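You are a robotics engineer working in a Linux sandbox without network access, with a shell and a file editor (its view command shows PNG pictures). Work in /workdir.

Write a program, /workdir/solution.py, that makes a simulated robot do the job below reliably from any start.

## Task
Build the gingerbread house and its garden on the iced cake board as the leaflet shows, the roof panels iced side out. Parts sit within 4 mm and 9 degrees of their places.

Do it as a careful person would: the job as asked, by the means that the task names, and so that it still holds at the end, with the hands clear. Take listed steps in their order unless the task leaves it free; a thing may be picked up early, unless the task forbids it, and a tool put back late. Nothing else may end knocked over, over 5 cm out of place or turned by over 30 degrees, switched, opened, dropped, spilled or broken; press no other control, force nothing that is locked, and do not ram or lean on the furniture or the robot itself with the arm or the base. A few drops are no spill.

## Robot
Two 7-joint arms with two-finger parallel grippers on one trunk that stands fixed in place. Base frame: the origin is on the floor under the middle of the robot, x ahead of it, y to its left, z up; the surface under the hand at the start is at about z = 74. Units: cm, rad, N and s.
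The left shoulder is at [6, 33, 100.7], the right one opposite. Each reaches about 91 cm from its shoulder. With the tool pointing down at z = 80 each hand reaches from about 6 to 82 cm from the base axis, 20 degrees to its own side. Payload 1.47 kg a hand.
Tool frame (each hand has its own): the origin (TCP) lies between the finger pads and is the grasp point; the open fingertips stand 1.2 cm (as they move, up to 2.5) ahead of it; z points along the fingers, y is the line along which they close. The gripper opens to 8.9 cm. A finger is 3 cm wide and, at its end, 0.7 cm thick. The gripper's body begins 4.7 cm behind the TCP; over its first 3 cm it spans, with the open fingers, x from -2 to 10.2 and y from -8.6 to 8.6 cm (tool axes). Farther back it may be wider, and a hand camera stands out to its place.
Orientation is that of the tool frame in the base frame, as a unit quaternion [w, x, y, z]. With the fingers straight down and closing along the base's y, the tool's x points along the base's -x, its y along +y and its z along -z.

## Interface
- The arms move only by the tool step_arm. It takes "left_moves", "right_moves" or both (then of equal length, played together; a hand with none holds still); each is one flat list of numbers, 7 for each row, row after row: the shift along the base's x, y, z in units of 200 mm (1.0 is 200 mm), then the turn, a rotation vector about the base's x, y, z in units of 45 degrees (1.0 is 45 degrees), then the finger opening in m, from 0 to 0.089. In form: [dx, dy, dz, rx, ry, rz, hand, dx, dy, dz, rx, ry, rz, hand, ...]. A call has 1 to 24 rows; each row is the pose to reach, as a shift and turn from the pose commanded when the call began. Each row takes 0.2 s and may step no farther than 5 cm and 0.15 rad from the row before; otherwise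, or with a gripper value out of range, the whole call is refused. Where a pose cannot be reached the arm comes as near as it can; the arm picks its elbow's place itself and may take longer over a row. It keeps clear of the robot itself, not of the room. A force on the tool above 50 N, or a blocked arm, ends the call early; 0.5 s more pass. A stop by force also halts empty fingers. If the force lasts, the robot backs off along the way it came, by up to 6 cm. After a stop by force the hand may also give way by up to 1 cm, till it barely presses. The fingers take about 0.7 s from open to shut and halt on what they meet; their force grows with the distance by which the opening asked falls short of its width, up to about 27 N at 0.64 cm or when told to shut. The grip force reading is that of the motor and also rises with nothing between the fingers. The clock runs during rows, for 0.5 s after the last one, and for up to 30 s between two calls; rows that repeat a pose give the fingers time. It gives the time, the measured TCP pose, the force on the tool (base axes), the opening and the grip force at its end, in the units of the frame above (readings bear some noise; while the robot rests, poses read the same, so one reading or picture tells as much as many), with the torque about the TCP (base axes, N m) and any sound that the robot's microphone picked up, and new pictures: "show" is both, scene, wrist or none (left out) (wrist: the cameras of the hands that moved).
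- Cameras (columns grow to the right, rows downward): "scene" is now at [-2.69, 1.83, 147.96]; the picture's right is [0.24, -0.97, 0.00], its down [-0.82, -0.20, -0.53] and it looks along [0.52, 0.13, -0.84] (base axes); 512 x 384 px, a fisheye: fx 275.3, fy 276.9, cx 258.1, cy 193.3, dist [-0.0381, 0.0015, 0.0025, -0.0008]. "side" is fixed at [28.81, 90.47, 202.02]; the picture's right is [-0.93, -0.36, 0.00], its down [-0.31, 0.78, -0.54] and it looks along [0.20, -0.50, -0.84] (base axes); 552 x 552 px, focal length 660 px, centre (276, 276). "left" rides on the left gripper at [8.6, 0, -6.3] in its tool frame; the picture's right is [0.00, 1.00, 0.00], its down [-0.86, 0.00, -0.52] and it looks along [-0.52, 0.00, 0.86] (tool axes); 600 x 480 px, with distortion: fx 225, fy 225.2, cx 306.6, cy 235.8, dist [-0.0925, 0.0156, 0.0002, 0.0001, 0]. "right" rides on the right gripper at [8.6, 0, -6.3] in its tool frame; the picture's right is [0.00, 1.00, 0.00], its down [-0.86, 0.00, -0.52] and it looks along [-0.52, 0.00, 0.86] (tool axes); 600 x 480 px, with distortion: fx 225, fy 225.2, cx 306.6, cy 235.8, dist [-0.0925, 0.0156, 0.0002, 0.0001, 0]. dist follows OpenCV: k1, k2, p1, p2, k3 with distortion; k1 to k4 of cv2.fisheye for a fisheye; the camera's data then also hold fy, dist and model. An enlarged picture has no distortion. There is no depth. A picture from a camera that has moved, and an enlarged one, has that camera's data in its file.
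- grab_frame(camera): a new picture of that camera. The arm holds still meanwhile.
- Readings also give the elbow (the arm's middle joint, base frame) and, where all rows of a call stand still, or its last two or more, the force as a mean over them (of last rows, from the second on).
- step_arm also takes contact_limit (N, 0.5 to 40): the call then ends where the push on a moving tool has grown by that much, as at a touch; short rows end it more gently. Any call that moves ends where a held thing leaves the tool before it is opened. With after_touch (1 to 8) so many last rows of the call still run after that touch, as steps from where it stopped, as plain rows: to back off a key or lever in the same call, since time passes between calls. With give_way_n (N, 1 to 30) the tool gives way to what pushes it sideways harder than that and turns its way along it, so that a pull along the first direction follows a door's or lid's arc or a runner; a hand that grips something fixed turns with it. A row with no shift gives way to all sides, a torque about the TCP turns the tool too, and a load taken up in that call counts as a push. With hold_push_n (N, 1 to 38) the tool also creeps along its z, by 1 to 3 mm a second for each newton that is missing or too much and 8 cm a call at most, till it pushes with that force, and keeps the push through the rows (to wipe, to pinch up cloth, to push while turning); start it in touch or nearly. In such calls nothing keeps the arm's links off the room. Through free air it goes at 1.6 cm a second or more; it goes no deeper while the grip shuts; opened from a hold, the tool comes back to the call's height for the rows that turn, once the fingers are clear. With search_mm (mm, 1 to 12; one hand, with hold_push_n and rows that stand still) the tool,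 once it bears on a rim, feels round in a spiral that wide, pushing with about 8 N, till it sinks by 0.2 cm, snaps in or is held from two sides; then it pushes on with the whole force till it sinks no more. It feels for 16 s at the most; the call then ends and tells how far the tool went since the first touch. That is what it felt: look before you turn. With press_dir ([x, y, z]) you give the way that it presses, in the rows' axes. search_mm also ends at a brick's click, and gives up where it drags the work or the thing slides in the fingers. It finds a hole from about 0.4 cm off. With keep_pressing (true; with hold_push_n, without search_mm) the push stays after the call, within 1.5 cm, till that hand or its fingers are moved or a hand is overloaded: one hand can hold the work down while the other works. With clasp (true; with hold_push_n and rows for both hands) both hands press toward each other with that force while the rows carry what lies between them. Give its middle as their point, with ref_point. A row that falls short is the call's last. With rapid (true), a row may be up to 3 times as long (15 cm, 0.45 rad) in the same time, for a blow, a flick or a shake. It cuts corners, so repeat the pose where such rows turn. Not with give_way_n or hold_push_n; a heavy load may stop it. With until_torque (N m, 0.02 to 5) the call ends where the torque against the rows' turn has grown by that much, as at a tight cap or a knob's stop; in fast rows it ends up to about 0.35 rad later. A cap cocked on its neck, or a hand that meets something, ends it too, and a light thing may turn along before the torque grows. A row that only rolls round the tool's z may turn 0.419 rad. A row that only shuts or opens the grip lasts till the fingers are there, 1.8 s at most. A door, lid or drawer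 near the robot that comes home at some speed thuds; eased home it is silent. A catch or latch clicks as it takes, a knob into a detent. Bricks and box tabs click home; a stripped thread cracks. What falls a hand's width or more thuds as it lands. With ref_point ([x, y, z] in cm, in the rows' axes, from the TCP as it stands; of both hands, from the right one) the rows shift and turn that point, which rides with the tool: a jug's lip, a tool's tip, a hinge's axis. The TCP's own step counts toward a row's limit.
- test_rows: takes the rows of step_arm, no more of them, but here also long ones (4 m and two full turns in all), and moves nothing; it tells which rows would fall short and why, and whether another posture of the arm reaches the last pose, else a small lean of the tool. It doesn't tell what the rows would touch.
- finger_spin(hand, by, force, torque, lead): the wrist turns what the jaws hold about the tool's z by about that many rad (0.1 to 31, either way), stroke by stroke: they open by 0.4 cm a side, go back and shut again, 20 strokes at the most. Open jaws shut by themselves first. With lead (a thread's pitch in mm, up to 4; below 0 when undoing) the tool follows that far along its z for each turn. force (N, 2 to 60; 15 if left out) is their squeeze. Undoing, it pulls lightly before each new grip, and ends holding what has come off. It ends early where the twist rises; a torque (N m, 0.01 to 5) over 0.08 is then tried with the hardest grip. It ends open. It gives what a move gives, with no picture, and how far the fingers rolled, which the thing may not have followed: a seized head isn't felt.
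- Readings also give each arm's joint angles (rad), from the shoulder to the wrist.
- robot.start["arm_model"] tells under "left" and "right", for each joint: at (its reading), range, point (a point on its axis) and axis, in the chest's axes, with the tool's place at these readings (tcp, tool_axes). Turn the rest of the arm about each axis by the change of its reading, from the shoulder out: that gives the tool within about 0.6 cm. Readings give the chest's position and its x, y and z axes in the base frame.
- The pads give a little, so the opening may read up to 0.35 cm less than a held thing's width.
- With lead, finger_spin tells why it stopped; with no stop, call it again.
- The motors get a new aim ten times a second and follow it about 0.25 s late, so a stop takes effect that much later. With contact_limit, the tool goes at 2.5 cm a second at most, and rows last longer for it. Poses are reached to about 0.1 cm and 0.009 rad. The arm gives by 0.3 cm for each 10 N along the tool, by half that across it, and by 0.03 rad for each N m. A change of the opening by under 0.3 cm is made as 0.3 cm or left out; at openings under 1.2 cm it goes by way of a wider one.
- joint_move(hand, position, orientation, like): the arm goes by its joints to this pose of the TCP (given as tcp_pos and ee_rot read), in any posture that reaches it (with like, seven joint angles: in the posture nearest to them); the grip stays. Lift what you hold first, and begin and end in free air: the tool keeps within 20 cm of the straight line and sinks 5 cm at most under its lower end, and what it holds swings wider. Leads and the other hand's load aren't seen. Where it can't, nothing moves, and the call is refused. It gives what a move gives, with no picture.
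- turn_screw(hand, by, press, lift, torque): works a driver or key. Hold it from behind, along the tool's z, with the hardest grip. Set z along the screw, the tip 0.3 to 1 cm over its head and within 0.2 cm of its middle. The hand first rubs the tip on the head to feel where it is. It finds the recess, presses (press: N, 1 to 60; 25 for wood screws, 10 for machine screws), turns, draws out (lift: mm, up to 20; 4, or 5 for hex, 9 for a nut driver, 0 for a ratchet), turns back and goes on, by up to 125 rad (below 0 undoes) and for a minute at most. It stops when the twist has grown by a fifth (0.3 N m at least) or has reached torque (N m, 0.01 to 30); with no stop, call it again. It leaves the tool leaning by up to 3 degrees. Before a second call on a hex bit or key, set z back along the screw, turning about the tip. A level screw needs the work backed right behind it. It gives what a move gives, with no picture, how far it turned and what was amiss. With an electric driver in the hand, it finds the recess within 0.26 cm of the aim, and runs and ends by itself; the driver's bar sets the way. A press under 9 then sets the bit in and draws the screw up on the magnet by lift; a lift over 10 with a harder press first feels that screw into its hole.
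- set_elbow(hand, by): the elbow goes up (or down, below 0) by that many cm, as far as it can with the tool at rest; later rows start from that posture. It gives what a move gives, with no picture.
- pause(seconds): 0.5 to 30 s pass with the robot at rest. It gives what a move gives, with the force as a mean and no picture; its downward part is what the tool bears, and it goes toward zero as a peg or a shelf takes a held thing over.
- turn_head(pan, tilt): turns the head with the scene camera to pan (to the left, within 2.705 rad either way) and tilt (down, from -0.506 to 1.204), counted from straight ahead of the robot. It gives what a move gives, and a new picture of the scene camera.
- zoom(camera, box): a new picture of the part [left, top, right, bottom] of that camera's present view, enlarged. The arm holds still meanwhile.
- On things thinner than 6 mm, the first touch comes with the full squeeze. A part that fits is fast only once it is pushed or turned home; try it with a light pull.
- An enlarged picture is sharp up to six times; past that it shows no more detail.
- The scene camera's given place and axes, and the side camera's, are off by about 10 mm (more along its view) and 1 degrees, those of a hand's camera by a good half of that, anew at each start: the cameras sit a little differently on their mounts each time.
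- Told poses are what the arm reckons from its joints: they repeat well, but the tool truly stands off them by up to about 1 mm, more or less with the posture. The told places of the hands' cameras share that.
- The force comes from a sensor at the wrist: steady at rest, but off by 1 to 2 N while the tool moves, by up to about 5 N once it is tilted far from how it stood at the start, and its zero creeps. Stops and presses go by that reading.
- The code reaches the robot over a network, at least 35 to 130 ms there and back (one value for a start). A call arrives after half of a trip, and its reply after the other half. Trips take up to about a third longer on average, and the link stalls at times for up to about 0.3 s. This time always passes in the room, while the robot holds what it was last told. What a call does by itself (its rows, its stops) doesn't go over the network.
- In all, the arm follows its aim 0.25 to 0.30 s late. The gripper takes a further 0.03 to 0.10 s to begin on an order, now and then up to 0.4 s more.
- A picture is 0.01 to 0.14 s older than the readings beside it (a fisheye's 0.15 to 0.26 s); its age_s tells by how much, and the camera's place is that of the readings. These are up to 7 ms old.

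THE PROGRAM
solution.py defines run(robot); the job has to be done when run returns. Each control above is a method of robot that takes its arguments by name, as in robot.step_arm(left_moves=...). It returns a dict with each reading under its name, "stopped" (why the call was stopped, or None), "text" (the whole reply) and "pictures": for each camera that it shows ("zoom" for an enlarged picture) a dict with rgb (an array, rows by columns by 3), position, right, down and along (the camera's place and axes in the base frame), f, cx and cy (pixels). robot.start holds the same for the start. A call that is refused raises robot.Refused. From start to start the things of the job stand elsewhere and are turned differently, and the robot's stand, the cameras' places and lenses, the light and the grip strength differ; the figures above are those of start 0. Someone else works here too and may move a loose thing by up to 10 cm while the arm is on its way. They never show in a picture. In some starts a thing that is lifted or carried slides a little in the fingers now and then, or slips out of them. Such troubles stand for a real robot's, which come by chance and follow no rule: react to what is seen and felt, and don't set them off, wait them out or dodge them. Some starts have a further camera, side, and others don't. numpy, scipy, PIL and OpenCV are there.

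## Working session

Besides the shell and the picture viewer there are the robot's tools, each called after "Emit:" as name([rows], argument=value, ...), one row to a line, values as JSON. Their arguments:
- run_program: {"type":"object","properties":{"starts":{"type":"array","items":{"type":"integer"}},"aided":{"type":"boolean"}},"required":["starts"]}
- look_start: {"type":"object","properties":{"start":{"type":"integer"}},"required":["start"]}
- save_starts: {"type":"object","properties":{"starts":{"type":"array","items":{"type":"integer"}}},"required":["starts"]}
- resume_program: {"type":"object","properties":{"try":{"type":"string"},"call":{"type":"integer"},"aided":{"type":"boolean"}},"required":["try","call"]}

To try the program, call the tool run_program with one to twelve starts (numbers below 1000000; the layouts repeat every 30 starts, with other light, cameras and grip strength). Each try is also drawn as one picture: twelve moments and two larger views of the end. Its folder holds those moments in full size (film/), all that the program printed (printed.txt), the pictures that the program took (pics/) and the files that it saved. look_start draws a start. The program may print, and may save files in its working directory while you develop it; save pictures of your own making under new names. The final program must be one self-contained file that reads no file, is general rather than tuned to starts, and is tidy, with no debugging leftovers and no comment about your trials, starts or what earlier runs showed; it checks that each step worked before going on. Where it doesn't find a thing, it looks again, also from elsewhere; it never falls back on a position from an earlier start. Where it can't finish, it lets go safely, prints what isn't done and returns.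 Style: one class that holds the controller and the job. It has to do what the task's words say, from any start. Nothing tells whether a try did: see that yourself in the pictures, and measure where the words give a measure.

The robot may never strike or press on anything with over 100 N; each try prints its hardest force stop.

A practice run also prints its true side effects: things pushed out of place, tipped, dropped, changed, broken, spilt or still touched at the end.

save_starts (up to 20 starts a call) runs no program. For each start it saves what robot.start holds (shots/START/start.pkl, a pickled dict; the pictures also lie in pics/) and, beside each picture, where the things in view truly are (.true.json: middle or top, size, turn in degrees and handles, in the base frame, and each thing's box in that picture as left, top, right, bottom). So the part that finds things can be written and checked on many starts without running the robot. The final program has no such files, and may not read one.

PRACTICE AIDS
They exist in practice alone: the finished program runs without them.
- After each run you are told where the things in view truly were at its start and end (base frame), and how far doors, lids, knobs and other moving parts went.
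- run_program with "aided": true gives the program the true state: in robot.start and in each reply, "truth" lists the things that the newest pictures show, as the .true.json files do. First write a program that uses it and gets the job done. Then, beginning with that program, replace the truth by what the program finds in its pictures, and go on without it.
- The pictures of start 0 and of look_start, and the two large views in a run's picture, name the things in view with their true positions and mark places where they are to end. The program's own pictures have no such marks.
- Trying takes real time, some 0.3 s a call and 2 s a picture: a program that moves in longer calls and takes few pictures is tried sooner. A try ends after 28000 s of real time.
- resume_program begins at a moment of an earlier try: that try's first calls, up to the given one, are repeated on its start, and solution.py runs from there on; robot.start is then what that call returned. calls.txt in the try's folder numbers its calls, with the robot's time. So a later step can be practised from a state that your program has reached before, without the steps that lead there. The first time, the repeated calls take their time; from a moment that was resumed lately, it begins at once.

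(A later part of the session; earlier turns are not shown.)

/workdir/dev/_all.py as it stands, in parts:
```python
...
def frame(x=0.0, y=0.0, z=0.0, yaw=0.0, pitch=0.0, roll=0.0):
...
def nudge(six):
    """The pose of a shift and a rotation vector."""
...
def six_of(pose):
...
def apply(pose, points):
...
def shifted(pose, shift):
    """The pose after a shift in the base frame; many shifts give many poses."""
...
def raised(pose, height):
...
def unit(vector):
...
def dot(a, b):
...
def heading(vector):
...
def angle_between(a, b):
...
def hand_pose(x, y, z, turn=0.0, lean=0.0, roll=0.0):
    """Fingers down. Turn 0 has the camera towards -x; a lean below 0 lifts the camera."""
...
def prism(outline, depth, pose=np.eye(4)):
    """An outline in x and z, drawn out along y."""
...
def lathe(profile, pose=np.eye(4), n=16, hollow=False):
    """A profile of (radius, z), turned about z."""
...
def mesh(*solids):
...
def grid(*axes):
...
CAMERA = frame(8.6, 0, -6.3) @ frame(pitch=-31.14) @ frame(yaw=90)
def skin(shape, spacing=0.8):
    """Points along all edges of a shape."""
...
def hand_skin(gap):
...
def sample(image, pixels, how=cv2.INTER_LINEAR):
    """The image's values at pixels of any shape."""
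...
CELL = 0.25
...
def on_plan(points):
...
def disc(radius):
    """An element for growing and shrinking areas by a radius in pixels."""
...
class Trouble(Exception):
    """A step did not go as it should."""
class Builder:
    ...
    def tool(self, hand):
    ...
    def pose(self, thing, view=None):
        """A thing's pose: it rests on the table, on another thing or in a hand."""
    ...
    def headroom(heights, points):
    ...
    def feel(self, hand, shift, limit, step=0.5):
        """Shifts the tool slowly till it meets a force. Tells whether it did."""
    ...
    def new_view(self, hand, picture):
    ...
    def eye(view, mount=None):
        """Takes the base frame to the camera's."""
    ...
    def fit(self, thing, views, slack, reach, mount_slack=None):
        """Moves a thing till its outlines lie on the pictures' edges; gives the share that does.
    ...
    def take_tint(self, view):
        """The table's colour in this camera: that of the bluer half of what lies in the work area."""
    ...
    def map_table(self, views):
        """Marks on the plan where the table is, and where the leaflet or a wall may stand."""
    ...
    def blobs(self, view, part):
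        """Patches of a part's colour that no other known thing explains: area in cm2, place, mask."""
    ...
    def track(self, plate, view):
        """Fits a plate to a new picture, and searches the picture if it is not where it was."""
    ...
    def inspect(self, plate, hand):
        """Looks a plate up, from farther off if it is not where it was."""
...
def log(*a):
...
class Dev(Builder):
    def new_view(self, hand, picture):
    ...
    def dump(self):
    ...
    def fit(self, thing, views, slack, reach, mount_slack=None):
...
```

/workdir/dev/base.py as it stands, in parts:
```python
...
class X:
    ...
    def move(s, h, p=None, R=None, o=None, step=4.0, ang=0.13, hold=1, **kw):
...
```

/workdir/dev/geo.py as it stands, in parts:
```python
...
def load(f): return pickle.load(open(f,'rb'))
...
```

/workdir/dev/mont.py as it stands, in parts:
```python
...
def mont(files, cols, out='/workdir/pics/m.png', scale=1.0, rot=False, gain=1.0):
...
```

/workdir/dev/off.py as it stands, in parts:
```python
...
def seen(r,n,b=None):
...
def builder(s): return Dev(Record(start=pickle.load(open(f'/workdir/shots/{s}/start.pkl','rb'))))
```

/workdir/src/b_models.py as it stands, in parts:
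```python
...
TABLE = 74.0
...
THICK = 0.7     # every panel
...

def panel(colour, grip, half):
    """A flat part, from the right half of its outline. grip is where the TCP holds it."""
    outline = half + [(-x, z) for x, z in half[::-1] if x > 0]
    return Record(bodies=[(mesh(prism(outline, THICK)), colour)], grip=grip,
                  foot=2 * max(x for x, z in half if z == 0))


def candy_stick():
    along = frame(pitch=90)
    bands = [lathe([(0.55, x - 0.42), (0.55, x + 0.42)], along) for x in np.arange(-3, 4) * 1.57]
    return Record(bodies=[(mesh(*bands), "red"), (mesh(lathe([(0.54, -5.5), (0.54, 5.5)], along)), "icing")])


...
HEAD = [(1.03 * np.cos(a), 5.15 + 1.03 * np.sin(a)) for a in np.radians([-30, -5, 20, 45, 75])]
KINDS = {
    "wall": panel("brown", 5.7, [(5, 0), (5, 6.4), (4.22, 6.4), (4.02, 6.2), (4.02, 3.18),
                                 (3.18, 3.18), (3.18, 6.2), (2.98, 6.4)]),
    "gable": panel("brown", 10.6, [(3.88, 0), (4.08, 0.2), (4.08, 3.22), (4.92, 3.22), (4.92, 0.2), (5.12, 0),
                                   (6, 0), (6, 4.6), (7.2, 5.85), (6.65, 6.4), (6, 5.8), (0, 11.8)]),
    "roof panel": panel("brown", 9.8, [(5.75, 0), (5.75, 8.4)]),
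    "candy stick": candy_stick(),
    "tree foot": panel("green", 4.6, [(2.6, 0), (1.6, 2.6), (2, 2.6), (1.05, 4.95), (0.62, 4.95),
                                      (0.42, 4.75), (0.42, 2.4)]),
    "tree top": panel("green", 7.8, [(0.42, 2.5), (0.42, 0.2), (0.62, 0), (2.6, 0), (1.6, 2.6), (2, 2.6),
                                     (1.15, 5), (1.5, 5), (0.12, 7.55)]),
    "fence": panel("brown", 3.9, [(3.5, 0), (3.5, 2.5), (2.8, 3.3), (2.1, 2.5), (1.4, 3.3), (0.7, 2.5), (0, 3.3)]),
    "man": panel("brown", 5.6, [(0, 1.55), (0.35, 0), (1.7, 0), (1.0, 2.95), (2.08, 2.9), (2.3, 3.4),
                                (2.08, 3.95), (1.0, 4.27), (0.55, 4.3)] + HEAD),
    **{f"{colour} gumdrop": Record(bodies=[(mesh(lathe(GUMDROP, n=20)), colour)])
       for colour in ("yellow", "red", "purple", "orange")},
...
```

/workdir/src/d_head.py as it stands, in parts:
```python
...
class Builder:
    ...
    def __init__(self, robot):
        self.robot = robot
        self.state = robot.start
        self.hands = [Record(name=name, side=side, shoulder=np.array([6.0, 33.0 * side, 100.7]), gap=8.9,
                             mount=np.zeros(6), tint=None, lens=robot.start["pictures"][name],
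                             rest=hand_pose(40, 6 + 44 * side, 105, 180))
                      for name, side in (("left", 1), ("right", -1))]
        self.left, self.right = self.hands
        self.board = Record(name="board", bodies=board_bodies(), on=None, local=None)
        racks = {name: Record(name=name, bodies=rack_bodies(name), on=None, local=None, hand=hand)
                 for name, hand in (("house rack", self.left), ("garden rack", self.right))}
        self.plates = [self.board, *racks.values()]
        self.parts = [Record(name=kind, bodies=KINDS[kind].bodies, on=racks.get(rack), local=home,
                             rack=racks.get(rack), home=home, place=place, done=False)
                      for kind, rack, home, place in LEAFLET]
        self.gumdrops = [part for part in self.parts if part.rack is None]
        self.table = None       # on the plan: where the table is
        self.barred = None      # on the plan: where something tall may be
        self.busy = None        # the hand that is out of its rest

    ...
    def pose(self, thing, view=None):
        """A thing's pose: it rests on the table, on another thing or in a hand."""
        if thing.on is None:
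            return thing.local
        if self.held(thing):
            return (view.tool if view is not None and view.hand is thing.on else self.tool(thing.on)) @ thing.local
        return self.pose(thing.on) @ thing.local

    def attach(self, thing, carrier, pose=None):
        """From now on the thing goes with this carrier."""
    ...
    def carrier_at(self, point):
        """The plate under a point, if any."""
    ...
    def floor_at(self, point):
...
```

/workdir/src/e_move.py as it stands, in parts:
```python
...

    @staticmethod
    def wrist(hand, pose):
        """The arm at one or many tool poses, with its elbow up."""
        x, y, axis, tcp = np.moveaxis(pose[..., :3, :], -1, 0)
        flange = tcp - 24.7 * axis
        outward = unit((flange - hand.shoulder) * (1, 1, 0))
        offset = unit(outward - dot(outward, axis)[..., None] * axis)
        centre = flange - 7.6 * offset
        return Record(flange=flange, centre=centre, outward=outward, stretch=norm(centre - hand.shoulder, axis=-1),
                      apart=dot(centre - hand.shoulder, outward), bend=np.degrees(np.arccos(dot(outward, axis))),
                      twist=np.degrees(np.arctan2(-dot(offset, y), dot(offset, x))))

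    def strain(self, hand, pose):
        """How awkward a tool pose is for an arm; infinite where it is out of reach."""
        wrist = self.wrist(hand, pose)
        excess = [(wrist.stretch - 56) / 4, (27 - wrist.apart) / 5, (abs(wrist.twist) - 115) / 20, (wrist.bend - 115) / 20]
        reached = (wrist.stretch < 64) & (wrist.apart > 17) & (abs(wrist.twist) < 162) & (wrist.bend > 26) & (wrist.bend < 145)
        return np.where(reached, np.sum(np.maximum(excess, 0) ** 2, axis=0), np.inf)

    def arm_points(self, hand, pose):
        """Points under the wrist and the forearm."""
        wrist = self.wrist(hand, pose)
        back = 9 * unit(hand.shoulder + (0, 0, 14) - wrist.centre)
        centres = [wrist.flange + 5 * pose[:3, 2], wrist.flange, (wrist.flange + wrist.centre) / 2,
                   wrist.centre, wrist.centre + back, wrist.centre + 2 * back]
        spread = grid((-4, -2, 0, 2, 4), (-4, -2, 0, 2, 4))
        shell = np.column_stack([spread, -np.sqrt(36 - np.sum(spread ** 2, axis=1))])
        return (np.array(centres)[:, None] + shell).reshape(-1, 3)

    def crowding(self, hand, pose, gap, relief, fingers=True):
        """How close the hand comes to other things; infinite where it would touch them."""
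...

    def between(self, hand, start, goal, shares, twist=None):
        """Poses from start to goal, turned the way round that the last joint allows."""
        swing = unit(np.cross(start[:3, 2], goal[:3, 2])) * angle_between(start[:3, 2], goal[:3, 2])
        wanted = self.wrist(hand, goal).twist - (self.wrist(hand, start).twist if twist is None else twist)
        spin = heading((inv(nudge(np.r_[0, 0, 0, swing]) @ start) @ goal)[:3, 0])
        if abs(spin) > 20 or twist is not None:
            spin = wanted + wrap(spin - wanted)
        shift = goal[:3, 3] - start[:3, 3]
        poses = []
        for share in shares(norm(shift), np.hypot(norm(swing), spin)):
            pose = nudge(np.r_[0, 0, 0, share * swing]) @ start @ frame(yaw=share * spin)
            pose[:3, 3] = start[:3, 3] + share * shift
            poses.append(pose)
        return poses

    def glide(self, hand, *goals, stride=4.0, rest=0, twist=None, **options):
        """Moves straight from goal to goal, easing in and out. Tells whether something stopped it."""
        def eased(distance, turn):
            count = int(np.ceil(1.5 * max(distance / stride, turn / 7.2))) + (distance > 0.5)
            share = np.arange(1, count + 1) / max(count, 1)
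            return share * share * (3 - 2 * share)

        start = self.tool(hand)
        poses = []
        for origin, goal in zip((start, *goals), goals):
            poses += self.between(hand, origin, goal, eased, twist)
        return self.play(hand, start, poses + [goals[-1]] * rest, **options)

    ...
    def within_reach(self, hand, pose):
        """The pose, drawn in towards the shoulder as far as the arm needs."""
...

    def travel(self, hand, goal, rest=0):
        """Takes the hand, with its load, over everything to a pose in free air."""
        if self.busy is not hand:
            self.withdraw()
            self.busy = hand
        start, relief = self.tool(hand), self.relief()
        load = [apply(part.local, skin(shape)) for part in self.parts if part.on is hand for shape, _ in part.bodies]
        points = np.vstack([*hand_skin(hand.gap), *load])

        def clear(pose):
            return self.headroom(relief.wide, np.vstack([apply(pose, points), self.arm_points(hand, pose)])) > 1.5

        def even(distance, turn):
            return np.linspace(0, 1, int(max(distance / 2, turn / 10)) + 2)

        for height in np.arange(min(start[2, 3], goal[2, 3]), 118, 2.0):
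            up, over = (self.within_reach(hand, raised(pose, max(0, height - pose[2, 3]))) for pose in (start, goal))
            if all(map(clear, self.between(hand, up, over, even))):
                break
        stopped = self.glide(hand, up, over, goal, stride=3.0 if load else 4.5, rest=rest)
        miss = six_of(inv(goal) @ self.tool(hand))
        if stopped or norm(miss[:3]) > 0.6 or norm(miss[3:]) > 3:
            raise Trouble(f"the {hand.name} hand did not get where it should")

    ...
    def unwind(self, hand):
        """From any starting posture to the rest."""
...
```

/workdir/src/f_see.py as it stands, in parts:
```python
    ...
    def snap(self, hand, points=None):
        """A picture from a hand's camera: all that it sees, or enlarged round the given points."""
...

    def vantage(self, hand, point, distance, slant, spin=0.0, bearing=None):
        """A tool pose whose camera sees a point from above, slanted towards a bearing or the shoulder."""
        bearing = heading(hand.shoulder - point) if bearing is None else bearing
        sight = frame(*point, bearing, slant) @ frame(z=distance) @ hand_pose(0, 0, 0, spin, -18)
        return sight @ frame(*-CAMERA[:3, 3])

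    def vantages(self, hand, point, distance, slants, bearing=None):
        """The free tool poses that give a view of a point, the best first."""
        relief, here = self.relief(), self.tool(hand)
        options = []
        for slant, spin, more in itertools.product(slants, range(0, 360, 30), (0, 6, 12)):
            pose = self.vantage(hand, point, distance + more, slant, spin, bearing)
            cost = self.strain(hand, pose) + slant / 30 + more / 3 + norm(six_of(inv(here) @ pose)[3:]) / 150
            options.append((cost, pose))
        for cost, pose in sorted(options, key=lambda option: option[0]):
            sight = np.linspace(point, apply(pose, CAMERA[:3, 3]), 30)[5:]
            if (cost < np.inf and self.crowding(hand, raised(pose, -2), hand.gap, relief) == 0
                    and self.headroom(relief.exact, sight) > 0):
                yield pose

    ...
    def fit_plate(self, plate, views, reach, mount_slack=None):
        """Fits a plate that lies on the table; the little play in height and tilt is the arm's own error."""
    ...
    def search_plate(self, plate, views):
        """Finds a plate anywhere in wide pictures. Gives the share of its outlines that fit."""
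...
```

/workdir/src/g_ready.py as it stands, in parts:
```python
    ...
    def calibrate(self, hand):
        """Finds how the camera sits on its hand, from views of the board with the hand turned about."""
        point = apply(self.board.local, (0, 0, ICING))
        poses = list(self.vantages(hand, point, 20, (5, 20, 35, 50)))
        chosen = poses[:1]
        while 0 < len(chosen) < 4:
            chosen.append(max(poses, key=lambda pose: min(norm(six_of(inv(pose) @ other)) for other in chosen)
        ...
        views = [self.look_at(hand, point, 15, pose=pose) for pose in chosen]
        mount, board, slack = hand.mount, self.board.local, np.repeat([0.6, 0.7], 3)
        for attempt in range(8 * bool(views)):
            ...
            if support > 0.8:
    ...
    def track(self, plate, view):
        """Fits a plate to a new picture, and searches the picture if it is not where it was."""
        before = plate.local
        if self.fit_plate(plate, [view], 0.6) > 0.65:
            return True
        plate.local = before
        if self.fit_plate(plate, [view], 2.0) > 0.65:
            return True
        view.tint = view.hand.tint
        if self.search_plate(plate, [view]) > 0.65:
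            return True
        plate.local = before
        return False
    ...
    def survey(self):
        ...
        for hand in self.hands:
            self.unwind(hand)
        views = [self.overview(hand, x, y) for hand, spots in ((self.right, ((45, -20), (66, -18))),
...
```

```bash
cd /workdir/dev; cat > t8.py <<'E'
from off import *
st=pickle.load(open('/workdir/shots/0/start.pkl','rb'))
def fk(side,q):
    m=st['arm_model'][side]; T=np.eye(4); out=[]
    for p,ax,at,a in zip(m['point'],m['axis'],m['at'],q):
        p=np.array(p); ax=unit(ax); R=nudge(np.r_[0,0,0,ax*np.degrees(a-at)]); R[:3,3]=p-R[:3,:3]@p
        out.append((apply(T,p),T[:3,:3]@ax)); T=T@R
    return out,apply(T,m['tcp']),np.array(m['tool_axes'])@T[:3,:3].T
if __name__=='__main__':
 for side in ('right','left'):
  o,t,A=fk(side,np.zeros(7))
  for (p,a) in o: print(p,a)
  print(t,A.ravel())
E
python t8.py
```

```text
[  6. -33.   0.] [0. 0. 1.]
[  6. -33.   0.] [-0.  1.  0.]
[  6.  -33.   29.3] [ 0. -0.  1.]
[ 11.25 -33.    29.3 ] [-0.  1. -0.]
[  3.49 -33.    63.55] [-0.  0.  1.]
[  3.49 -33.    63.55] [-0.  1. -0.]
[ -4.11 -33.    73.26] [-0.  0.  1.]
[ -4.11 -32.99  88.24] [-1.  0. -0. -0. -1.  0. -0.  0.  1.]
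[ 6. 33.  0.] [ 0.  0. -1.]
[ 6. 33.  0.] [-0.  1.  0.]
[ 6.  33.  29.3] [-0. -0. -1.]
[11.25 33.   29.3 ] [-0.  1.  0.]
[ 3.5  33.   63.54] [-0. -0. -1.]
[ 3.5  33.   63.54] [-0.  1.  0.]
[-4.1  32.99 73.25] [-0. -0. -1.]
[-4.1  32.99 88.23] [-1. -0.  0.  0. -1.  0.  0.  0.  1.]
```

```bash
cd /workdir; python - <<'E'
p='src/e_move.py'; s=open(p).read()
a=s.index('    @staticmethod\n    def wrist'); b=s.index('    def arm_points')
s=s[:a]+'''    @staticmethod
    def wrist(hand, pose):
        """The arm at one or many tool poses, with its elbow up.

        Of the tool, pitch counts from straight up, bend from the forearm, and skew out of the arm's plane.
        """
        x, y, axis, tcp = np.moveaxis(pose[..., :3, :], -1, 0)
        flange = tcp - 24.7 * axis
        outward = unit((flange - hand.shoulder) * (1, 1, 0))
        offset = unit(np.cross(axis, np.cross(outward, (0, 0, 1))) * -1)
        centre = flange - 7.6 * offset
        span = centre - hand.shoulder
        stretch, apart = norm(span, axis=-1), dot(span, outward)
        forearm = np.arctan2(apart, span[..., 2]) + np.arccos(np.clip((stretch ** 2 + 347) / (70.2 * stretch), -1, 1))
        pitch = np.degrees(np.arctan2(dot(axis, outward), axis[..., 2])) % 360
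        return Record(flange=flange, centre=centre, outward=outward, stretch=stretch, apart=apart, pitch=pitch,
                      bend=pitch - np.degrees(forearm) - 12.75,
                      skew=abs(np.degrees(np.arcsin(np.cross(outward, axis)[..., 2]))),
                      twist=np.degrees(np.arctan2(-dot(offset, y), dot(offset, x))))

    def strain(self, hand, pose):
        """How awkward a tool pose is for an arm; infinite where it is out of reach."""
        wrist = self.wrist(hand, pose)
        excess = [(wrist.stretch - 56) / 4, (27 - wrist.apart) / 5, (abs(wrist.twist) - 115) / 20,
                  (wrist.pitch - 205) / 20, (15 + wrist.skew / 2 - wrist.bend) / 15]
        reached = ((wrist.stretch < 64) & (wrist.apart > 17) & (abs(wrist.twist) < 162) & (wrist.pitch < 235)
                   & (wrist.bend > -25) & (wrist.skew < 10 + 1.6 * np.maximum(wrist.bend, 0)))
        return np.where(reached, np.sum(np.maximum(excess, 0) ** 2, axis=0), np.inf)

'''+s[b:]
s=s.replace("offset = unit(np.cross(axis, np.cross(outward, (0, 0, 1))) * -1)","offset = unit(np.cross(np.cross(outward, (0, 0, 1)), axis))")
s=s.replace('def between(self, hand, start, goal, shares, twist=None):','def between(self, hand, start, goal, shares):')
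s=s.replace('- (self.wrist(hand, start).twist if twist is None else twist)','- self.wrist(hand, start).twist')
s=s.replace('if abs(spin) > 20 or twist is not None:','if abs(spin) > 20:')
s=s.replace('stride=4.0, rest=0, twist=None, **options','stride=4.0, rest=0, **options').replace('goal, eased, twist)','goal, eased)')
a=s.index('    def travel')
s=s[:a]+'''    def fold(self, hand, pose):
        """Goes by the joints to a pose high over the table, with the elbow up and the wrist unwound."""
        wrist = self.wrist(hand, pose)
        like = np.radians([-hand.side * heading(wrist.outward), -10, 0, 125, 0, wrist.bend, -hand.side * wrist.twist])
        x, y, z, w = Rotation.from_matrix(pose[:3, :3]).as_quat()
        self.state = self.robot.joint_move(hand=hand.name, position=pose[:3, 3].tolist(), orientation=[w, x, y, z],
                                           like=like.tolist())

    def travel(self, hand, goal, rest=0):
        """Takes the hand, with its load, over everything to a pose in free air."""
        if self.busy is not hand:
            self.withdraw()
            self.busy = hand
        relief = self.relief()
        load = [apply(part.local, skin(shape)) for part in self.parts if part.on is hand for shape, _ in part.bodies]
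        points = np.vstack([*hand_skin(hand.gap), *load])

        def clear(pose):
            return self.headroom(relief.wide, np.vstack([apply(pose, points), self.arm_points(hand, pose)])) > 1.5

        def even(distance, turn):
            return np.linspace(0, 1, int(max(distance / 2, turn / 10)) + 2)

        def lifted(pose, height):
            return self.within_reach(hand, raised(pose, max(0, height - pose[2, 3])))

        for _ in range(2):
            if abs(self.state[f"{hand.name}_joint angles"][2]) > 0.5:
                self.state = self.robot.set_elbow(hand=hand.name, by=15)
            start = self.tool(hand)
            for height in np.arange(min(start[2, 3], goal[2, 3]), 118, 2.0):
                up, over = lifted(start, height), lifted(goal, height)
                way = self.between(hand, up, over, even)
                wrists = self.wrist(hand, np.array(way))
                if np.all(wrists.skew < 12 + 2 * np.maximum(wrists.bend, 0)) and all(map(clear, way)):
                    break
            if self.glide(hand, up, over, goal, stride=3.0 if load else 4.5, rest=rest):
                raise Trouble(f"the {hand.name} hand was stopped on its way")
            miss = six_of(inv(goal) @ self.tool(hand))
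            if norm(miss[:3]) < 0.6 and norm(miss[3:]) < 3:
                return
            self.glide(hand, lifted(self.tool(hand), 106))
            self.fold(hand, hand.rest)
        raise Trouble(f"the {hand.name} hand did not get where it should")

    def withdraw(self):
        """Takes the working hand back to its rest, out of the other one's way."""
        if self.busy is not None:
            self.travel(self.busy, self.busy.rest)
            self.busy = None
'''
open(p,'w').write(s)
p='src/f_see.py'; s=open(p).read()
s=s.replace('''    def vantage(self, hand, point, distance, slant, spin=0.0, bearing=None):
        """A tool pose whose camera sees a point from above, slanted towards a bearing or the shoulder."""
        bearing = heading(hand.shoulder - point) if bearing is None else bearing
        sight = frame(*point, bearing, slant) @ frame(z=distance) @ hand_pose(0, 0, 0, spin, -18)
        return sight @ frame(*-CAMERA[:3, 3])

''','')
a=s.index('    def vantages'); b=s.index('    @staticmethod\n    def eye')
s=s[:a]+'''    def vantages(self, hand, point, distance, slants=(10, 25, 40, 55), bearings=None):
        """The free tool poses that give a view of a point, the best first.

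        The camera stands slanted from the upright towards one of the bearings, or towards the shoulder.
        """
        relief, here = self.relief(), self.tool(hand)
        bearings = [heading(hand.shoulder - point)] if bearings is None else bearings
        choices = list(itertools.product(bearings, slants, (0, 6, 12), range(0, 360, 30)))
        poses = np.array([frame(*point, bearing, slant) @ hand_pose(0, 0, distance + more, spin, -18)
                          for bearing, slant, more, spin in choices]) @ frame(*-CAMERA[:3, 3])
        costs = (self.strain(hand, poses) + np.array(choices) @ (0, 1 / 30, 1 / 3, 0)
                 + Rotation.from_matrix(here[:3, :3].T @ poses[:, :3, :3]).magnitude() / 3)
        for index in np.argsort(costs)[:np.sum(costs < 10)]:
            sight = np.linspace(point, apply(poses[index], CAMERA[:3, 3]), 30)[5:]
            if (self.crowding(hand, raised(poses[index], -2), hand.gap, relief) == 0
                    and self.headroom(relief.exact, sight) > 0):
                yield poses[index]

    def look_from(self, hand, pose, point, radius):
        """A picture of what lies round a point, with the hand at a pose."""
        if pose is None:
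            raise Trouble(f"the {hand.name} hand gets no view of a place")
        self.travel(hand, pose, rest=2)
        return self.snap(hand, point + radius * grid((-1, 1), (-1, 1), (0,)))

    def look_at(self, hand, point, radius, distance, **angles):
        return self.look_from(hand, next(self.vantages(hand, point, distance, **angles), None), point, radius)

'''+s[b:]
open(p,'w').write(s)
p='src/g_ready.py'; s=open(p).read()
a=s.index('        poses = list('); b=s.index('        mount, board, slack')
s=s[:a]+'''        poses = list(self.vantages(hand, point, 20, (5, 25, 40, 50), heading(hand.shoulder - point) + np.arange(0, 360, 60)))
        strains = [self.strain(hand, pose) for pose in poses]
        marks = [np.r_[apply(pose, CAMERA[:3, 3]) / 12, pose[:3, 0]] for pose in poses]
        chosen = [0] * bool(poses)
        while 0 < len(chosen) < 5:
            chosen.append(np.argmax([min(norm(mark - marks[other]) for other in chosen) - strain / 2
                                     for mark, strain in zip(marks, strains)]))
        chosen.sort(key=lambda index: self.wrist(hand, poses[index]).twist)
        views = [self.look_from(hand, poses[index], point, 15) for index in chosen]
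'''+s[b:]
s=s.replace('self.unwind(hand)','self.fold(hand, hand.rest)')
s=s.replace('''        before = plate.local
        if self.fit_plate(plate, [view], 0.6) > 0.65:
            return True
        plate.local = before
        if self.fit_plate(plate, [view], 2.0) > 0.65:
            return True
        view.tint = view.hand.tint
        if self.search_plate(plate, [view]) > 0.65:
            return True
''','''        before, enough = plate.local, 0.7 if plate is self.board else 0.5
        for reach in (0.6, 2.0):
            if self.fit_plate(plate, [view], reach) > enough:
                return True
            plate.local = before
        view.tint = view.hand.tint
        if self.search_plate(plate, [view]) > enough:
            return True
''')
open(p,'w').write(s)
E
cd dev; cat > t8.py <<'E'
from off import *
for r,N in (('012_start0',(8,10,33,36,39)),('012_start8',(34,37,39,41,43,19,22,24,27))):
  for n in N:
    b,v=seen(r,n); w=b.wrist(v.hand,v.tool); h=v.hand.name
    print(n,h,'st',round(w.stretch),'bend',round(w.bend),'skew',round(w.skew),'tw',round(w.twist),b.strain(v.hand,v.tool).round(1),np.degrees(v.state[h+'_joint angles']).round())
E
python t8.py
```

```text
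8 right st 41 bend 67 skew 0 tw 0 0.0 [ 29. -17.  -9. 125.  -3.  67.   3.]
10 right st 51 bend 47 skew 0 tw 0 0.0 [ 25.  11. -12. 100.   3.  47.  -2.]
33 right st 54 bend 49 skew 17 tw -133 0.8 [  39.   34.   -3.   88.   24.   52. -146.]
36 right st 28 bend -35 skew 18 tw -36 inf [  35.    6.    8.  136.  138.   16. -170.]
39 right st 50 bend 39 skew 18 tw 71 0.0 [  58.   69.    6.   25.  155.  -76. -102.]
34 right st 57 bend 65 skew 17 tw -133 0.9 [  32.   29.   -7.   78.   22.   68. -142.]
37 right st 32 bend -69 skew 20 tw -34 inf [  91.   30.  -60.  144.  156.   54. -171.]
39 right st 48 bend 26 skew 11 tw 36 0.0 [ 93.  45. -60. 105.  45.  36.   9.]
41 right st 57 bend 65 skew 17 tw 133 0.9 [ 93.  56. -80.  77.  43.  75. 107.]
43 right st 50 bend 51 skew 20 tw 105 0.0 [ 81.  56. -81. 101.  42.  61.  76.]
19 left st 51 bend 46 skew 18 tw -134 0.9 [ 40.  27.  -7. 100. -19.  48. 145.]
22 left st 40 bend 21 skew 12 tw -37 0.0 [ 24.  13.   5. 125. -29.  24.  59.]
24 left st 29 bend -45 skew 19 tw 37 inf [ 53.  41. -50. 144. -43. -63.  13.]
27 left st 50 bend 44 skew 17 tw 133 0.9 [ -42.   60.   76.   98.  -49.   58. -103.]
```

```bash
cd /workdir; python - <<'E'
p='src/b_models.py'; s=open(p).read()
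s=s.replace('''def panel(colour, grip, half):
    """A flat part, from the right half of its outline. grip is where the TCP holds it."""
    outline = half + [(-x, z) for x, z in half[::-1] if x > 0]
    return Record(bodies=[(mesh(prism(outline, THICK)), colour)], grip=grip,
                  foot=2 * max(x for x, z in half if z == 0))
''','''def panel(colour, grip, entry, half):
    """A flat part, from the right half of its outline.

    grip is the height at which the TCP holds it, entry how far it sinks into its place.
    """
    outline = half + [(-x, z) for x, z in half[::-1] if x > 0]
    return Record(bodies=[(mesh(prism(outline, THICK)), colour)], grip=grip, entry=entry, width=THICK,
                  foot=2 * max(x for x, z in half if z == 0))
''')
s=s.replace('''    return Record(bodies=[(mesh(*bands), "red"), (mesh(lathe([(0.54, -5.5), (0.54, 5.5)], along)), "icing")])''',
'''    return Record(bodies=[(mesh(*bands), "red"), (mesh(lathe([(0.54, -5.5), (0.54, 5.5)], along)), "icing")],
                  grip=1.95, entry=0.6, width=1.1)''')
a=s.index('KINDS = {'); b=s.index('    **{f"{colour} gumdrop"')
s=s[:a]+'''KINDS = {
    "wall": panel("brown", 5.7, 0.6, [(5, 0), (5, 6.4), (4.22, 6.4), (4.02, 6.2), (4.02, 3.18),
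                                      (3.18, 3.18), (3.18, 6.2), (2.98, 6.4)]),
    "gable": panel("brown", 10.6, 6.4, [(3.88, 0), (4.08, 0.2), (4.08, 3.22), (4.92, 3.22), (4.92, 0.2), (5.12, 0),
                                        (6, 0), (6, 4.6), (7.2, 5.85), (6.65, 6.4), (6, 5.8), (0, 11.8)]),
    "roof panel": panel("brown", 9.8, 1.0, [(5.75, 0), (5.75, 8.4)]),
    "candy stick": candy_stick(),
    "tree foot": panel("green", 4.6, 0.6, [(2.6, 0), (1.6, 2.6), (2, 2.6), (1.05, 4.95), (0.62, 4.95),
                                           (0.42, 4.75), (0.42, 2.4)]),
    "tree top": panel("green", 7.8, 5.0, [(0.42, 2.5), (0.42, 0.2), (0.62, 0), (2.6, 0), (1.6, 2.6), (2, 2.6),
                                          (1.15, 5), (1.5, 5), (0.12, 7.55)]),
    "fence": panel("brown", 3.9, 0.6, [(3.5, 0), (3.5, 2.5), (2.8, 3.3), (2.1, 2.5), (1.4, 3.3), (0.7, 2.5), (0, 3.3)]),
    "man": panel("brown", 5.6, 0.6, [(0, 1.55), (0.35, 0), (1.7, 0), (1.0, 2.95), (2.08, 2.9), (2.3, 3.4),
                                     (2.08, 3.95), (1.0, 4.27), (0.55, 4.3)] + HEAD),
'''+s[b:]
open(p,'w').write(s)
p='src/d_head.py'; s=open(p).read()
s=s.replace('Record(name=kind, bodies=KINDS[kind].bodies, on=','Record(name=kind, **vars(KINDS[kind]), on=')
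open(p,'w').write(s)
E
cat > src/h_layout.py <<'E'

    # ------------------------------------------------------------ bringing the plates within reach

    def corners(self, thing):
        """The outline of a plate on the table, or of a small square round a gumdrop."""
        if any(thing is plate for plate in self.plates):
            return apply(thing.local, thing.bodies[0][0].verts)[:, :2]
        return self.pose(thing)[:2, 3] + 1.5 * grid((-1, 1), (-1, 1))

    def apart(self, a, b, offsets):
        """The gap between the outlines of two things, with b shifted by the offsets."""
        axes = np.array([(np.cos(turn), np.sin(turn)) for thing in (a, b)
                         for turn in np.radians(heading(self.pose(thing)[:3, 0]) + np.arange(0, 360, 90))])
        gaps = (self.corners(b) @ axes.T).min(0) - (self.corners(a) @ axes.T).max(0)
        return np.max(gaps + offsets[..., :2] @ axes.T, axis=-1)

    def passes(self, a, b, start, end):
        """Whether b gets by a on its way from one offset to another."""
        start, end = np.broadcast_arrays(start, end)
        least = min(1.5, self.apart(a, b, np.zeros(2)) - 0.2)
        return self.apart(a, b, np.linspace(start, end, 14)).min(0) > least

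    def effort(self, plate, shifts):
        """For each shift of a plate, how hard the work at it would be, and the shift itself."""
        far = norm(shifts, axis=1)
        total = 0.25 * far + 3 * (far > 0)
        for part in self.parts:
            if part.done or part.rack is None or plate is not self.board and part.rack is not plate:
                continue
            spots, lift = (self.places(part), part.entry + 2) if plate is self.board else ([part.home], 8)
            total += np.min([cost + sum(self.strain(part.rack.hand, shifted(raised(plate.local @ spot @ grasp, up), shifts))
                                        for up in (0, lift)) / 2
                             for spot in spots for cost, grasp in self.grasps(part)], axis=0)
        room = cv2.erode(np.uint8(self.table & ~self.barred), disc(1.5 / CELL))
        on_table = sample(room, on_plan(self.corners(plate) + shifts[:, None, :2]), cv2.INTER_NEAREST).all(1)
        total[~on_table & (far > 0)] = np.inf
        for gumdrop in self.gumdrops:
            if gumdrop.on is None and gumdrop.local is not None:
                total += 3 * ~self.passes(gumdrop, plate, 0, shifts)
        return total

    def plan_layout(self):
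        """The shifts, in their order, that bring every part and place within easy reach."""
        shifts = grid(np.arange(-36, 10, 1.5), np.arange(-30, 30.1, 1.5), (0,))
        efforts = [self.effort(plate, shifts) for plate in self.plates]
        best, plan = np.inf, None
        for index in np.argsort(efforts[0])[:250]:
            total, moves, board = efforts[0][index], [(self.board, shifts[index])], shifts[index]
            if total + efforts[1].min() + efforts[2].min() >= best:
                break
            for rack, effort in zip(self.plates[1:], efforts[1:]):
                before = self.passes(self.board, rack, 0, shifts) & self.passes(self.board, rack, shifts, shifts - board)
                after = self.passes(self.board, rack, 0, -board) & self.passes(self.board, rack, -board, shifts - board)
                tight = np.maximum(5 - self.apart(self.board, rack, shifts - board), 0) ** 2 / 5
                costs = np.where(before | after, effort + tight, np.inf)
                choice = np.argmin(costs)
                total += costs[choice]
                moves.insert(len(moves) if after[choice] else 0, (rack, shifts[choice]))
            (first, one), (second, other) = (move for move in moves if move[0] is not self.board)
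            if total < best and self.passes(first, second, 0, -one) and self.passes(first, second, -one, other - one):
                best, plan = total, moves
        if plan is None:
            raise Trouble("the board and the racks cannot be brought within reach")
        return [(plate, shift) for plate, shift in plan if shift.any()]

    def slide(self, plate, goal):
        """Pinches a pair of a plate's rails and draws the plate to a point of the table."""
        for _ in range(4):
            shift = (goal - plate.local[:3, 3]) * (1, 1, 0)
            if norm(shift) < 1.0:
                return
            hand, pinch = self.choose_pinch(plate, shift)
            hand.gap = 3.2
            self.travel(hand, raised(plate.local @ pinch, 7), rest=2)
            before = plate.local
            if not self.track(plate, self.snap(hand)):
                self.inspect(plate, hand)
            if norm((plate.local - before)[:3, 3]) > 1.0:
                continue
            start = frame(*plate.local[:2, 3], TABLE, heading(plate.local[:3, 0])) @ pinch
            self.glide(hand, raised(start, 7), raised(start, 5))
            if not self.feel(hand, start[:3, 3] - self.tool(hand)[:3, 3], 6, 0.3) and 1.2 < self.grip(hand, 0) < 1.9:
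                self.attach(plate, hand)
                self.glide(hand, shifted(self.tool(hand), shift), stride=1.2)
                self.attach(plate, None)
            self.grip(hand, 2.8)
            self.glide(hand, self.within_reach(hand, raised(self.tool(hand), 7)), rest=2)
            if not self.track(plate, self.snap(hand)):
                self.inspect(plate, hand)
        raise Trouble(f"the {plate.name} does not slide")

    def choose_pinch(self, plate, shift):
        """The hand and its pose, in the plate's frame, for a pull that runs near the plate's middle."""
        relief, options = self.relief(), []
        for part in self.parts:
            if part.name not in ("wall", "fence", "man", "roof panel") or plate is not self.board and part.rack is not plate:
                continue
            if plate is self.board and part.name == "roof panel":
                continue
            spot, spare = part.place if plate is self.board else part.home, part.foot / 2 - 1.5
            spare = min(spare, 1.2) if plate is self.board else spare
            for along, turn, hand in itertools.product((-spare, -spare / 2, 0, spare / 2, spare), (0, 180), self.hands):
                pinch = spot @ hand_pose(along, 0, 2.68, turn)
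                pose = plate.local @ pinch
                lever = abs(np.cross(unit(shift), pose[:3, 3] - plate.local[:3, 3])[2])
                way = shifted(pose, np.outer((0, 0.5, 1, 0, 1), shift) + np.outer((0, 0, 0, 7, 7), (0, 0, 1)))
                twists = self.wrist(hand, way).twist
                cost = lever / 3 + self.strain(hand, way).max() + 0.3 * (hand is not self.busy)
                if cost < np.inf and np.ptp(twists) < 90:
                    options.append((cost + self.crowding(hand, pose, 3.2, relief) / 2, hand, pinch))
        cost, hand, pinch = min(options, key=lambda option: option[0], default=(np.inf, None, None))
        if cost == np.inf:
            raise Trouble(f"no hold on the {plate.name}")
        return hand, pinch
E
cat > src/j_panels.py <<'E'

    # ------------------------------------------------------------ the parts from the racks

    @staticmethod
    def grasps(part):
        """The tool's poses in a part's frame, each with its cost."""
        leans = (0,) if part.name in ("roof panel", "candy stick") else (0, -12, 12, -24, 24)
        return [((lean / 12) ** 2, hand_pose(0, 0, part.grip, turn, lean)) for turn in (0, 180) for lean in leans]

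    @staticmethod
    def places(part):
        """Where on the board a part is let go. A roof panel stands steeper then, to leave the finger room."""
        if part.name == "roof panel":
            return [part.place @ frame(y=THICK / 2, z=0.13, roll=11) @ frame(y=-THICK / 2)]
        return [part.place, part.place @ frame(yaw=180)]

    def choose_place(self, hand, part, grasp, relief):
        """The cost of putting a part down with a grasp, and which way round that is done best."""
        options = []
        for place in self.places(part):
            pose = self.board.local @ place @ grasp
            cost = self.strain(hand, pose) + self.strain(hand, raised(pose, part.entry + 1))
            if cost < np.inf:
                cost += self.crowding(hand, pose, 2.0, relief, part.name not in ("roof panel", "candy stick"))
            options.append((cost, place))
        return min(options, key=lambda option: option[0])

    def choose_grasp(self, hand, part):
        relief, options = self.relief(), []
        for cost, grasp in self.grasps(part):
            pose = self.pose(part) @ grasp
            cost += self.strain(hand, pose) + self.strain(hand, raised(pose, 6)) + self.crowding(hand, pose, 3.0, relief)
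            if cost < np.inf:
                onward, place = self.choose_place(hand, part, grasp, relief)
                twists = self.wrist(hand, np.array([self.tool(hand), pose, self.board.local @ place @ grasp])).twist
                options.append((cost + onward + np.abs(np.diff(twists)).sum() / 400, grasp))
        cost, grasp = min(options, key=lambda option: option[0], default=(np.inf, None))
        if cost == np.inf:
            raise Trouble(f"no way to take and place the {part.name}")
        return grasp

    def servo(self, hand, goal, within=0.03):
        """Brings the tool to a pose close by, as exactly as it reads."""
        for _ in range(4):
            self.glide(hand, goal, rest=2)
            miss = six_of(inv(goal) @ self.tool(hand))
            if norm(miss[:2]) < within and norm(miss[3:]) < 8 * within:
                break

    def take(self, hand, part):
        """Takes a part out of its rack."""
        grasp = self.choose_grasp(hand, part)
        hand.gap = 3.0
        self.travel(hand, self.within_reach(hand, raised(self.pose(part) @ grasp, 7)), rest=2)
        before, view = self.pose(part), self.snap(hand)
        if not self.track(part.on, view) or norm((self.pose(part) - before)[:3, 3]) > 1.5:
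            raise Trouble("the rack has moved")
        if self.fit(part, [view], (0.1, 0.05, 0.03, 1, 0.2, 0.3), 0.3) < 0.4:
            raise Trouble(f"the {part.name} is not in its rack")
        start = frame(*self.pose(part)[:2, 3], TABLE + part.home[2, 3], heading(self.pose(part)[:3, 0]))
        self.servo(hand, raised(start @ grasp, 4.5), 0.08)
        if self.feel(hand, (start @ grasp - self.tool(hand))[:3, 3], 6, 0.35):
            self.glide(hand, raised(self.tool(hand), 5))
            raise Trouble(f"the fingers met something at the {part.name}")
        width = self.grip(hand, 0)
        if not -0.35 < width - part.width < 0.2:
            self.grip(hand, 3.0)
            self.glide(hand, raised(self.tool(hand), 5))
            raise Trouble(f"the {part.name} is not between the fingers")
        part.on, part.local = hand, inv(grasp)
        part.local[[0, 2], 3] = (inv(self.tool(hand)) @ start)[[0, 2], 3]
        self.glide(hand, raised(self.tool(hand), 2), stride=0.6)

    def put(self, hand, part):
        """Sets the held part into its place on the board."""
        cost, place = self.choose_place(hand, part, inv(part.local), self.relief())
        if cost == np.inf:
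            raise Trouble(f"no way to place the {part.name}")
        hover = part.entry + 0.6

        def goal():
            return self.board.local @ place @ inv(part.local)

        self.travel(hand, raised(goal(), hover + 0.6), rest=2)
        view = self.snap(hand)
        if not self.track(self.board, view):
            raise Trouble("the board has moved")
        self.fit(part, [view], (0.3, 0.06, 0.15, 0.4, 3, 0.2), 0.4)
        step = 0.22 if part.entry > 2 else 0.09
        for along, across in [(0, 0), (0, 1), (0, -1), (1, 0), (-1, 0), (1, 1), (-1, -1), (1, -1), (-1, 1)]:
            aim = shifted(goal(), (self.board.local @ place)[:3, :2] @ (along * step, across * step))
            self.servo(hand, raised(aim, hover))
            self.feel(hand, (0, 0, aim[2, 3] - 0.12 - self.tool(hand)[2, 3]), 7, 0.14)
            log("   sank", along, across, six_of(inv(goal()) @ self.tool(hand)), self.state[hand.name + "_contact_force"])
            if self.tool(hand)[2, 3] - aim[2, 3] < 0.25:
                break
            self.glide(hand, raised(self.tool(hand), 0.6), stride=0.6)
        else:
            raise Trouble(f"the {part.name} does not go into its place")
        self.attach(part, self.board, self.board.local @ (part.place if part.name == "roof panel" else place))
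        roof = part.name == "roof panel"
        self.grip(hand, 1.3 if roof else part.width + (0.5 if part.name == "candy stick" else 1.2))
        self.glide(hand, self.tool(hand) @ frame(z=-2.5), stride=0.5)
        self.glide(hand, self.within_reach(hand, raised(self.tool(hand), 4)), rest=2)
        view = self.snap(hand)
        self.track(self.board, view)
        self.fit(part, [view], (0.5, 0.5, 0.3, 5, 3, 3), 0.5)
        part.done = True
E
python - <<'E'
p='/workdir/src/d_head.py'; s=open(p).read()
s=s.replace('''            return (view.tool if view is not None and view.hand is thing.on else self.tool(thing.on)) @ thing.local
''','''            return (view.tool if view is not None and view.hand is thing.on else self.tool(thing.on)) @ thing.local
''')
open(p,'w').write(s)
E
cd dev; cat > t9.py <<'E'
from off import *
ims=[]
def load(b,f,hand):
    p=pickle.load(open(f,'rb')); b.state=p['state']; v=b.new_view(getattr(b,hand),p); v.rgb=p['rgb']; return v
def setup(s):
    b=builder(s); F=pickle.load(open(f'fit{s}.pkl','rb'))
    vs=[load(b,f'../runs/011_start{s}/s{n}.pkl',h) for n,h in zip('ABCD',('left','right','right','left'))]
    for v in vs: b.take_tint(v)
    for h in b.hands: h.mount=F['mount'][h.name]
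    for p,T in zip(b.plates,F['plates']): p.local=T
    b.map_table(vs)
    for g in b.gumdrops:
        L=[x.point for v in vs for x in b.blobs(v,g) if 1.7<x.area<5 and x.point[0]<93]
        if L:
            p=max(L,key=lambda p:sum(norm(p-q)<2 for q in L)); b.attach(g,b.carrier_at(p),frame(*p[:2],b.floor_at(p)))
    return b
def plan_pic(b):
    r=b.relief(); im=cv2.applyColorMap(np.uint8(np.clip((r.exact-74)*18,0,255)),cv2.COLORMAP_JET); im[~b.table]//=3; return im
if __name__=='__main__':
  for s in range(10):
    b=setup(s); pickle.dump(b.dump(),open(f'w{s}.pkl','wb')); t=time.time(); plan=b.plan_layout(); old=[b.corners(p) for p in b.plates]
    out=[]
    for p,sh in plan:
        h,pin=b.choose_pinch(p,sh); lever=abs(np.cross(unit(sh),(p.local@pin-p.local)[:3,3])[2])
        out.append(f'{p.name[:5]} {sh[:2]} {h.name[0]} lever {lever:.1f}'); p.local=shifted(p.local,sh)
    print(s,'|'.join(out),round(time.time()-t,1))
    im=plan_pic(b)
    for c in old: cv2.polylines(im,[cv2.convexHull(np.int32(on_plan(c)))],True,(255,255,255),2)
    ims.append(cv2.rotate(im,cv2.ROTATE_90_COUNTERCLOCKWISE)); out=[]
    for part in b.parts:
        if part.rack is None: part.on=b.board; part.local=part.place; continue
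        h=part.rack.hand
        try:
            g=b.choose_grasp(h,part); c,pl=b.choose_place(h,part,g,b.relief()); out.append(f'{part.name[:4]}:{angle_between(g[:3,2],(0,0,-1)):.0f}/{c:.1f}')
        except Trouble as e: out.append(part.name+' FAIL')
        part.on=b.board; part.local=part.place
    print('   ',*out); out=[]
    for p,sh in plan[::-1]:
        try: h,pin=b.choose_pinch(p,-sh); lever=abs(np.cross(unit(sh),(p.local@pin-p.local)[:3,3])[2]); out.append(f'{p.name[:5]} {h.name[0]} lever {lever:.1f}')
        except Trouble: out.append(p.name+' FAIL')
        p.local=shifted(p.local,-sh)
    print('    back',*out)
  mont(ims,4,scale=0.45)
E
python t9.py
```

```text
0 garde [-13.5  -6. ] r lever 4.8|board [-9.  -4.5] r lever 0.0 3.6
    wall:0/0.0 wall:0/0.0 gabl:0/0.0 gabl:0/0.0 roof:0/2.4 roof:0/0.3 cand:0/0.0 tree:0/3.0 tree:0/3.0 tree:0/0.0 tree:0/0.0 fenc:12/1.0 fenc:0/0.0 man:0/4.0 man:0/4.0
    back board l lever 1.2 garde r lever 1.7
1 garde [ -7.5 -10.5] r lever 0.5|board [-30.  -6.] l lever 1.9|house [-9.  -4.5] l lever 8.1 3.0
    wall:0/0.0 wall:0/0.0 gabl:0/0.0 gabl:0/0.0 roof:0/3.0 roof:0/0.2 cand:0/0.0 tree:0/3.0 tree:0/3.0 tree:0/0.0 tree:0/0.0 fenc:12/1.4 fenc:0/0.0 man:12/6.0 man:12/4.0
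    back house l lever 0.0 board l lever 11.6 garde r lever 0.1
2 board [-19.5  -3. ] l lever 3.2|house [-9.  0.] l lever 7.0|garde [-7.5 -1.5] r lever 4.5 3.2
    wall:0/0.0 wall:0/0.0 gabl:0/0.0 gabl:0/0.0 roof:0/0.4 roof:0/0.0 cand:0/0.0 tree:0/3.0 tree:0/3.0 tree:0/0.0 tree:0/1.3 fenc:0/1.0 fenc:0/0.0 man:0/4.0 man:0/4.0
    back garde r lever 2.6 house l lever 0.0 board l lever 9.3
3 board [-28.5  -9. ] l lever 2.1|house [-9.  -1.5] l lever 0.9 4.8
    wall:0/0.0 wall:0/0.0 gabl:0/0.0 gabl:0/0.0 roof:0/0.2 roof:0/3.0 cand:0/0.0 tree:0/3.0 tree:0/3.1 tree:0/0.0 tree:0/0.3 fenc:0/0.0 fenc:0/0.0 man:12/4.0 man:12/4.0
    back house l lever 0.2 board l lever 5.7
4 board [-24.   -1.5] l lever 6.7 4.0
    wall:0/0.0 wall:0/0.0 gabl:0/0.0 gabl:0/0.0 roof:0/0.7 roof:0/0.6 cand:0/0.0 tree:0/3.0 tree:0/3.0 tree:0/0.0 tree:0/0.0 fenc:0/0.0 fenc:0/0.0 man:0/4.0 man:0/4.0
    back board l lever 9.6
5 house [-13.5   1.5] l lever 6.3|garde [-6. -3.] r lever 3.8 2.3
    wall:0/0.0 wall:0/0.0 gabl:0/0.0 gabl:0/0.0 roof:0/0.4 roof:0/2.1 cand:0/0.0 tree:0/3.0 tree:12/3.9 tree:0/0.0 tree:12/2.9 fenc:0/0.0 fenc:0/0.0 man:0/4.0 man:0/4.0
    back garde r lever 1.1 house l lever 0.8
6 board [-21.   0.] r lever 3.0|house [-16.5  -1.5] l lever 6.9|garde [-7.5  0. ] r lever 4.6 2.5
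    wall:0/0.0 wall:0/0.0 gabl:0/0.0 gabl:0/0.0 roof:0/1.0 roof:0/0.5 cand:0/0.0 tree:0/3.0 tree:0/3.0 tree:0/0.0 tree:0/0.7 fenc:0/0.0 fenc:0/0.0 man:12/4.0 man:12/4.1
    back garde r lever 2.7 house l lever 0.6 board l lever 9.8
7 garde [-12.   -7.5] r lever 4.8|board [-22.5  -7.5] l lever 1.9 3.7
    wall:0/0.0 wall:0/0.0 gabl:0/0.0 gabl:0/0.0 roof:0/1.3 roof:0/0.1 cand:0/0.0 tree:0/3.0 tree:0/3.0 tree:0/0.0 tree:0/0.3 fenc:12/0.7 fenc:0/0.0 man:12/6.5 man:12/4.0
    back board l lever 6.1 garde r lever 1.2
8 board [-21.   0.] l lever 2.8|house [-9.  -1.5] l lever 3.2|garde [-6. -3.] r lever 3.3 3.0
    wall:0/0.0 wall:0/0.0 gabl:0/0.0 gabl:0/0.0 roof:0/0.3 roof:0/4.1 cand:0/0.0 tree:0/3.0 tree:0/3.1 tree:0/0.0 tree:0/0.4 fenc:0/0.0 fenc:0/0.0 man:0/4.0 man:0/4.0
    back garde r lever 0.3 house l lever 0.0 board l lever 7.9
9 board [-15.   -1.5] l lever 2.1|house [-12.   -1.5] l lever 8.0|garde [-9.  -1.5] r lever 4.4 2.7
    wall:0/0.0 wall:0/0.0 gabl:0/0.0 gabl:0/0.0 roof:0/0.3 roof:0/4.1 cand:0/0.0 tree:0/3.0 tree:0/3.6 tree:0/0.0 tree:0/1.1 fenc:0/0.0 fenc:0/0.0 man:0/4.0 man:0/4.0
    back garde r lever 2.2 house l lever 0.1 board l lever 6.3
```

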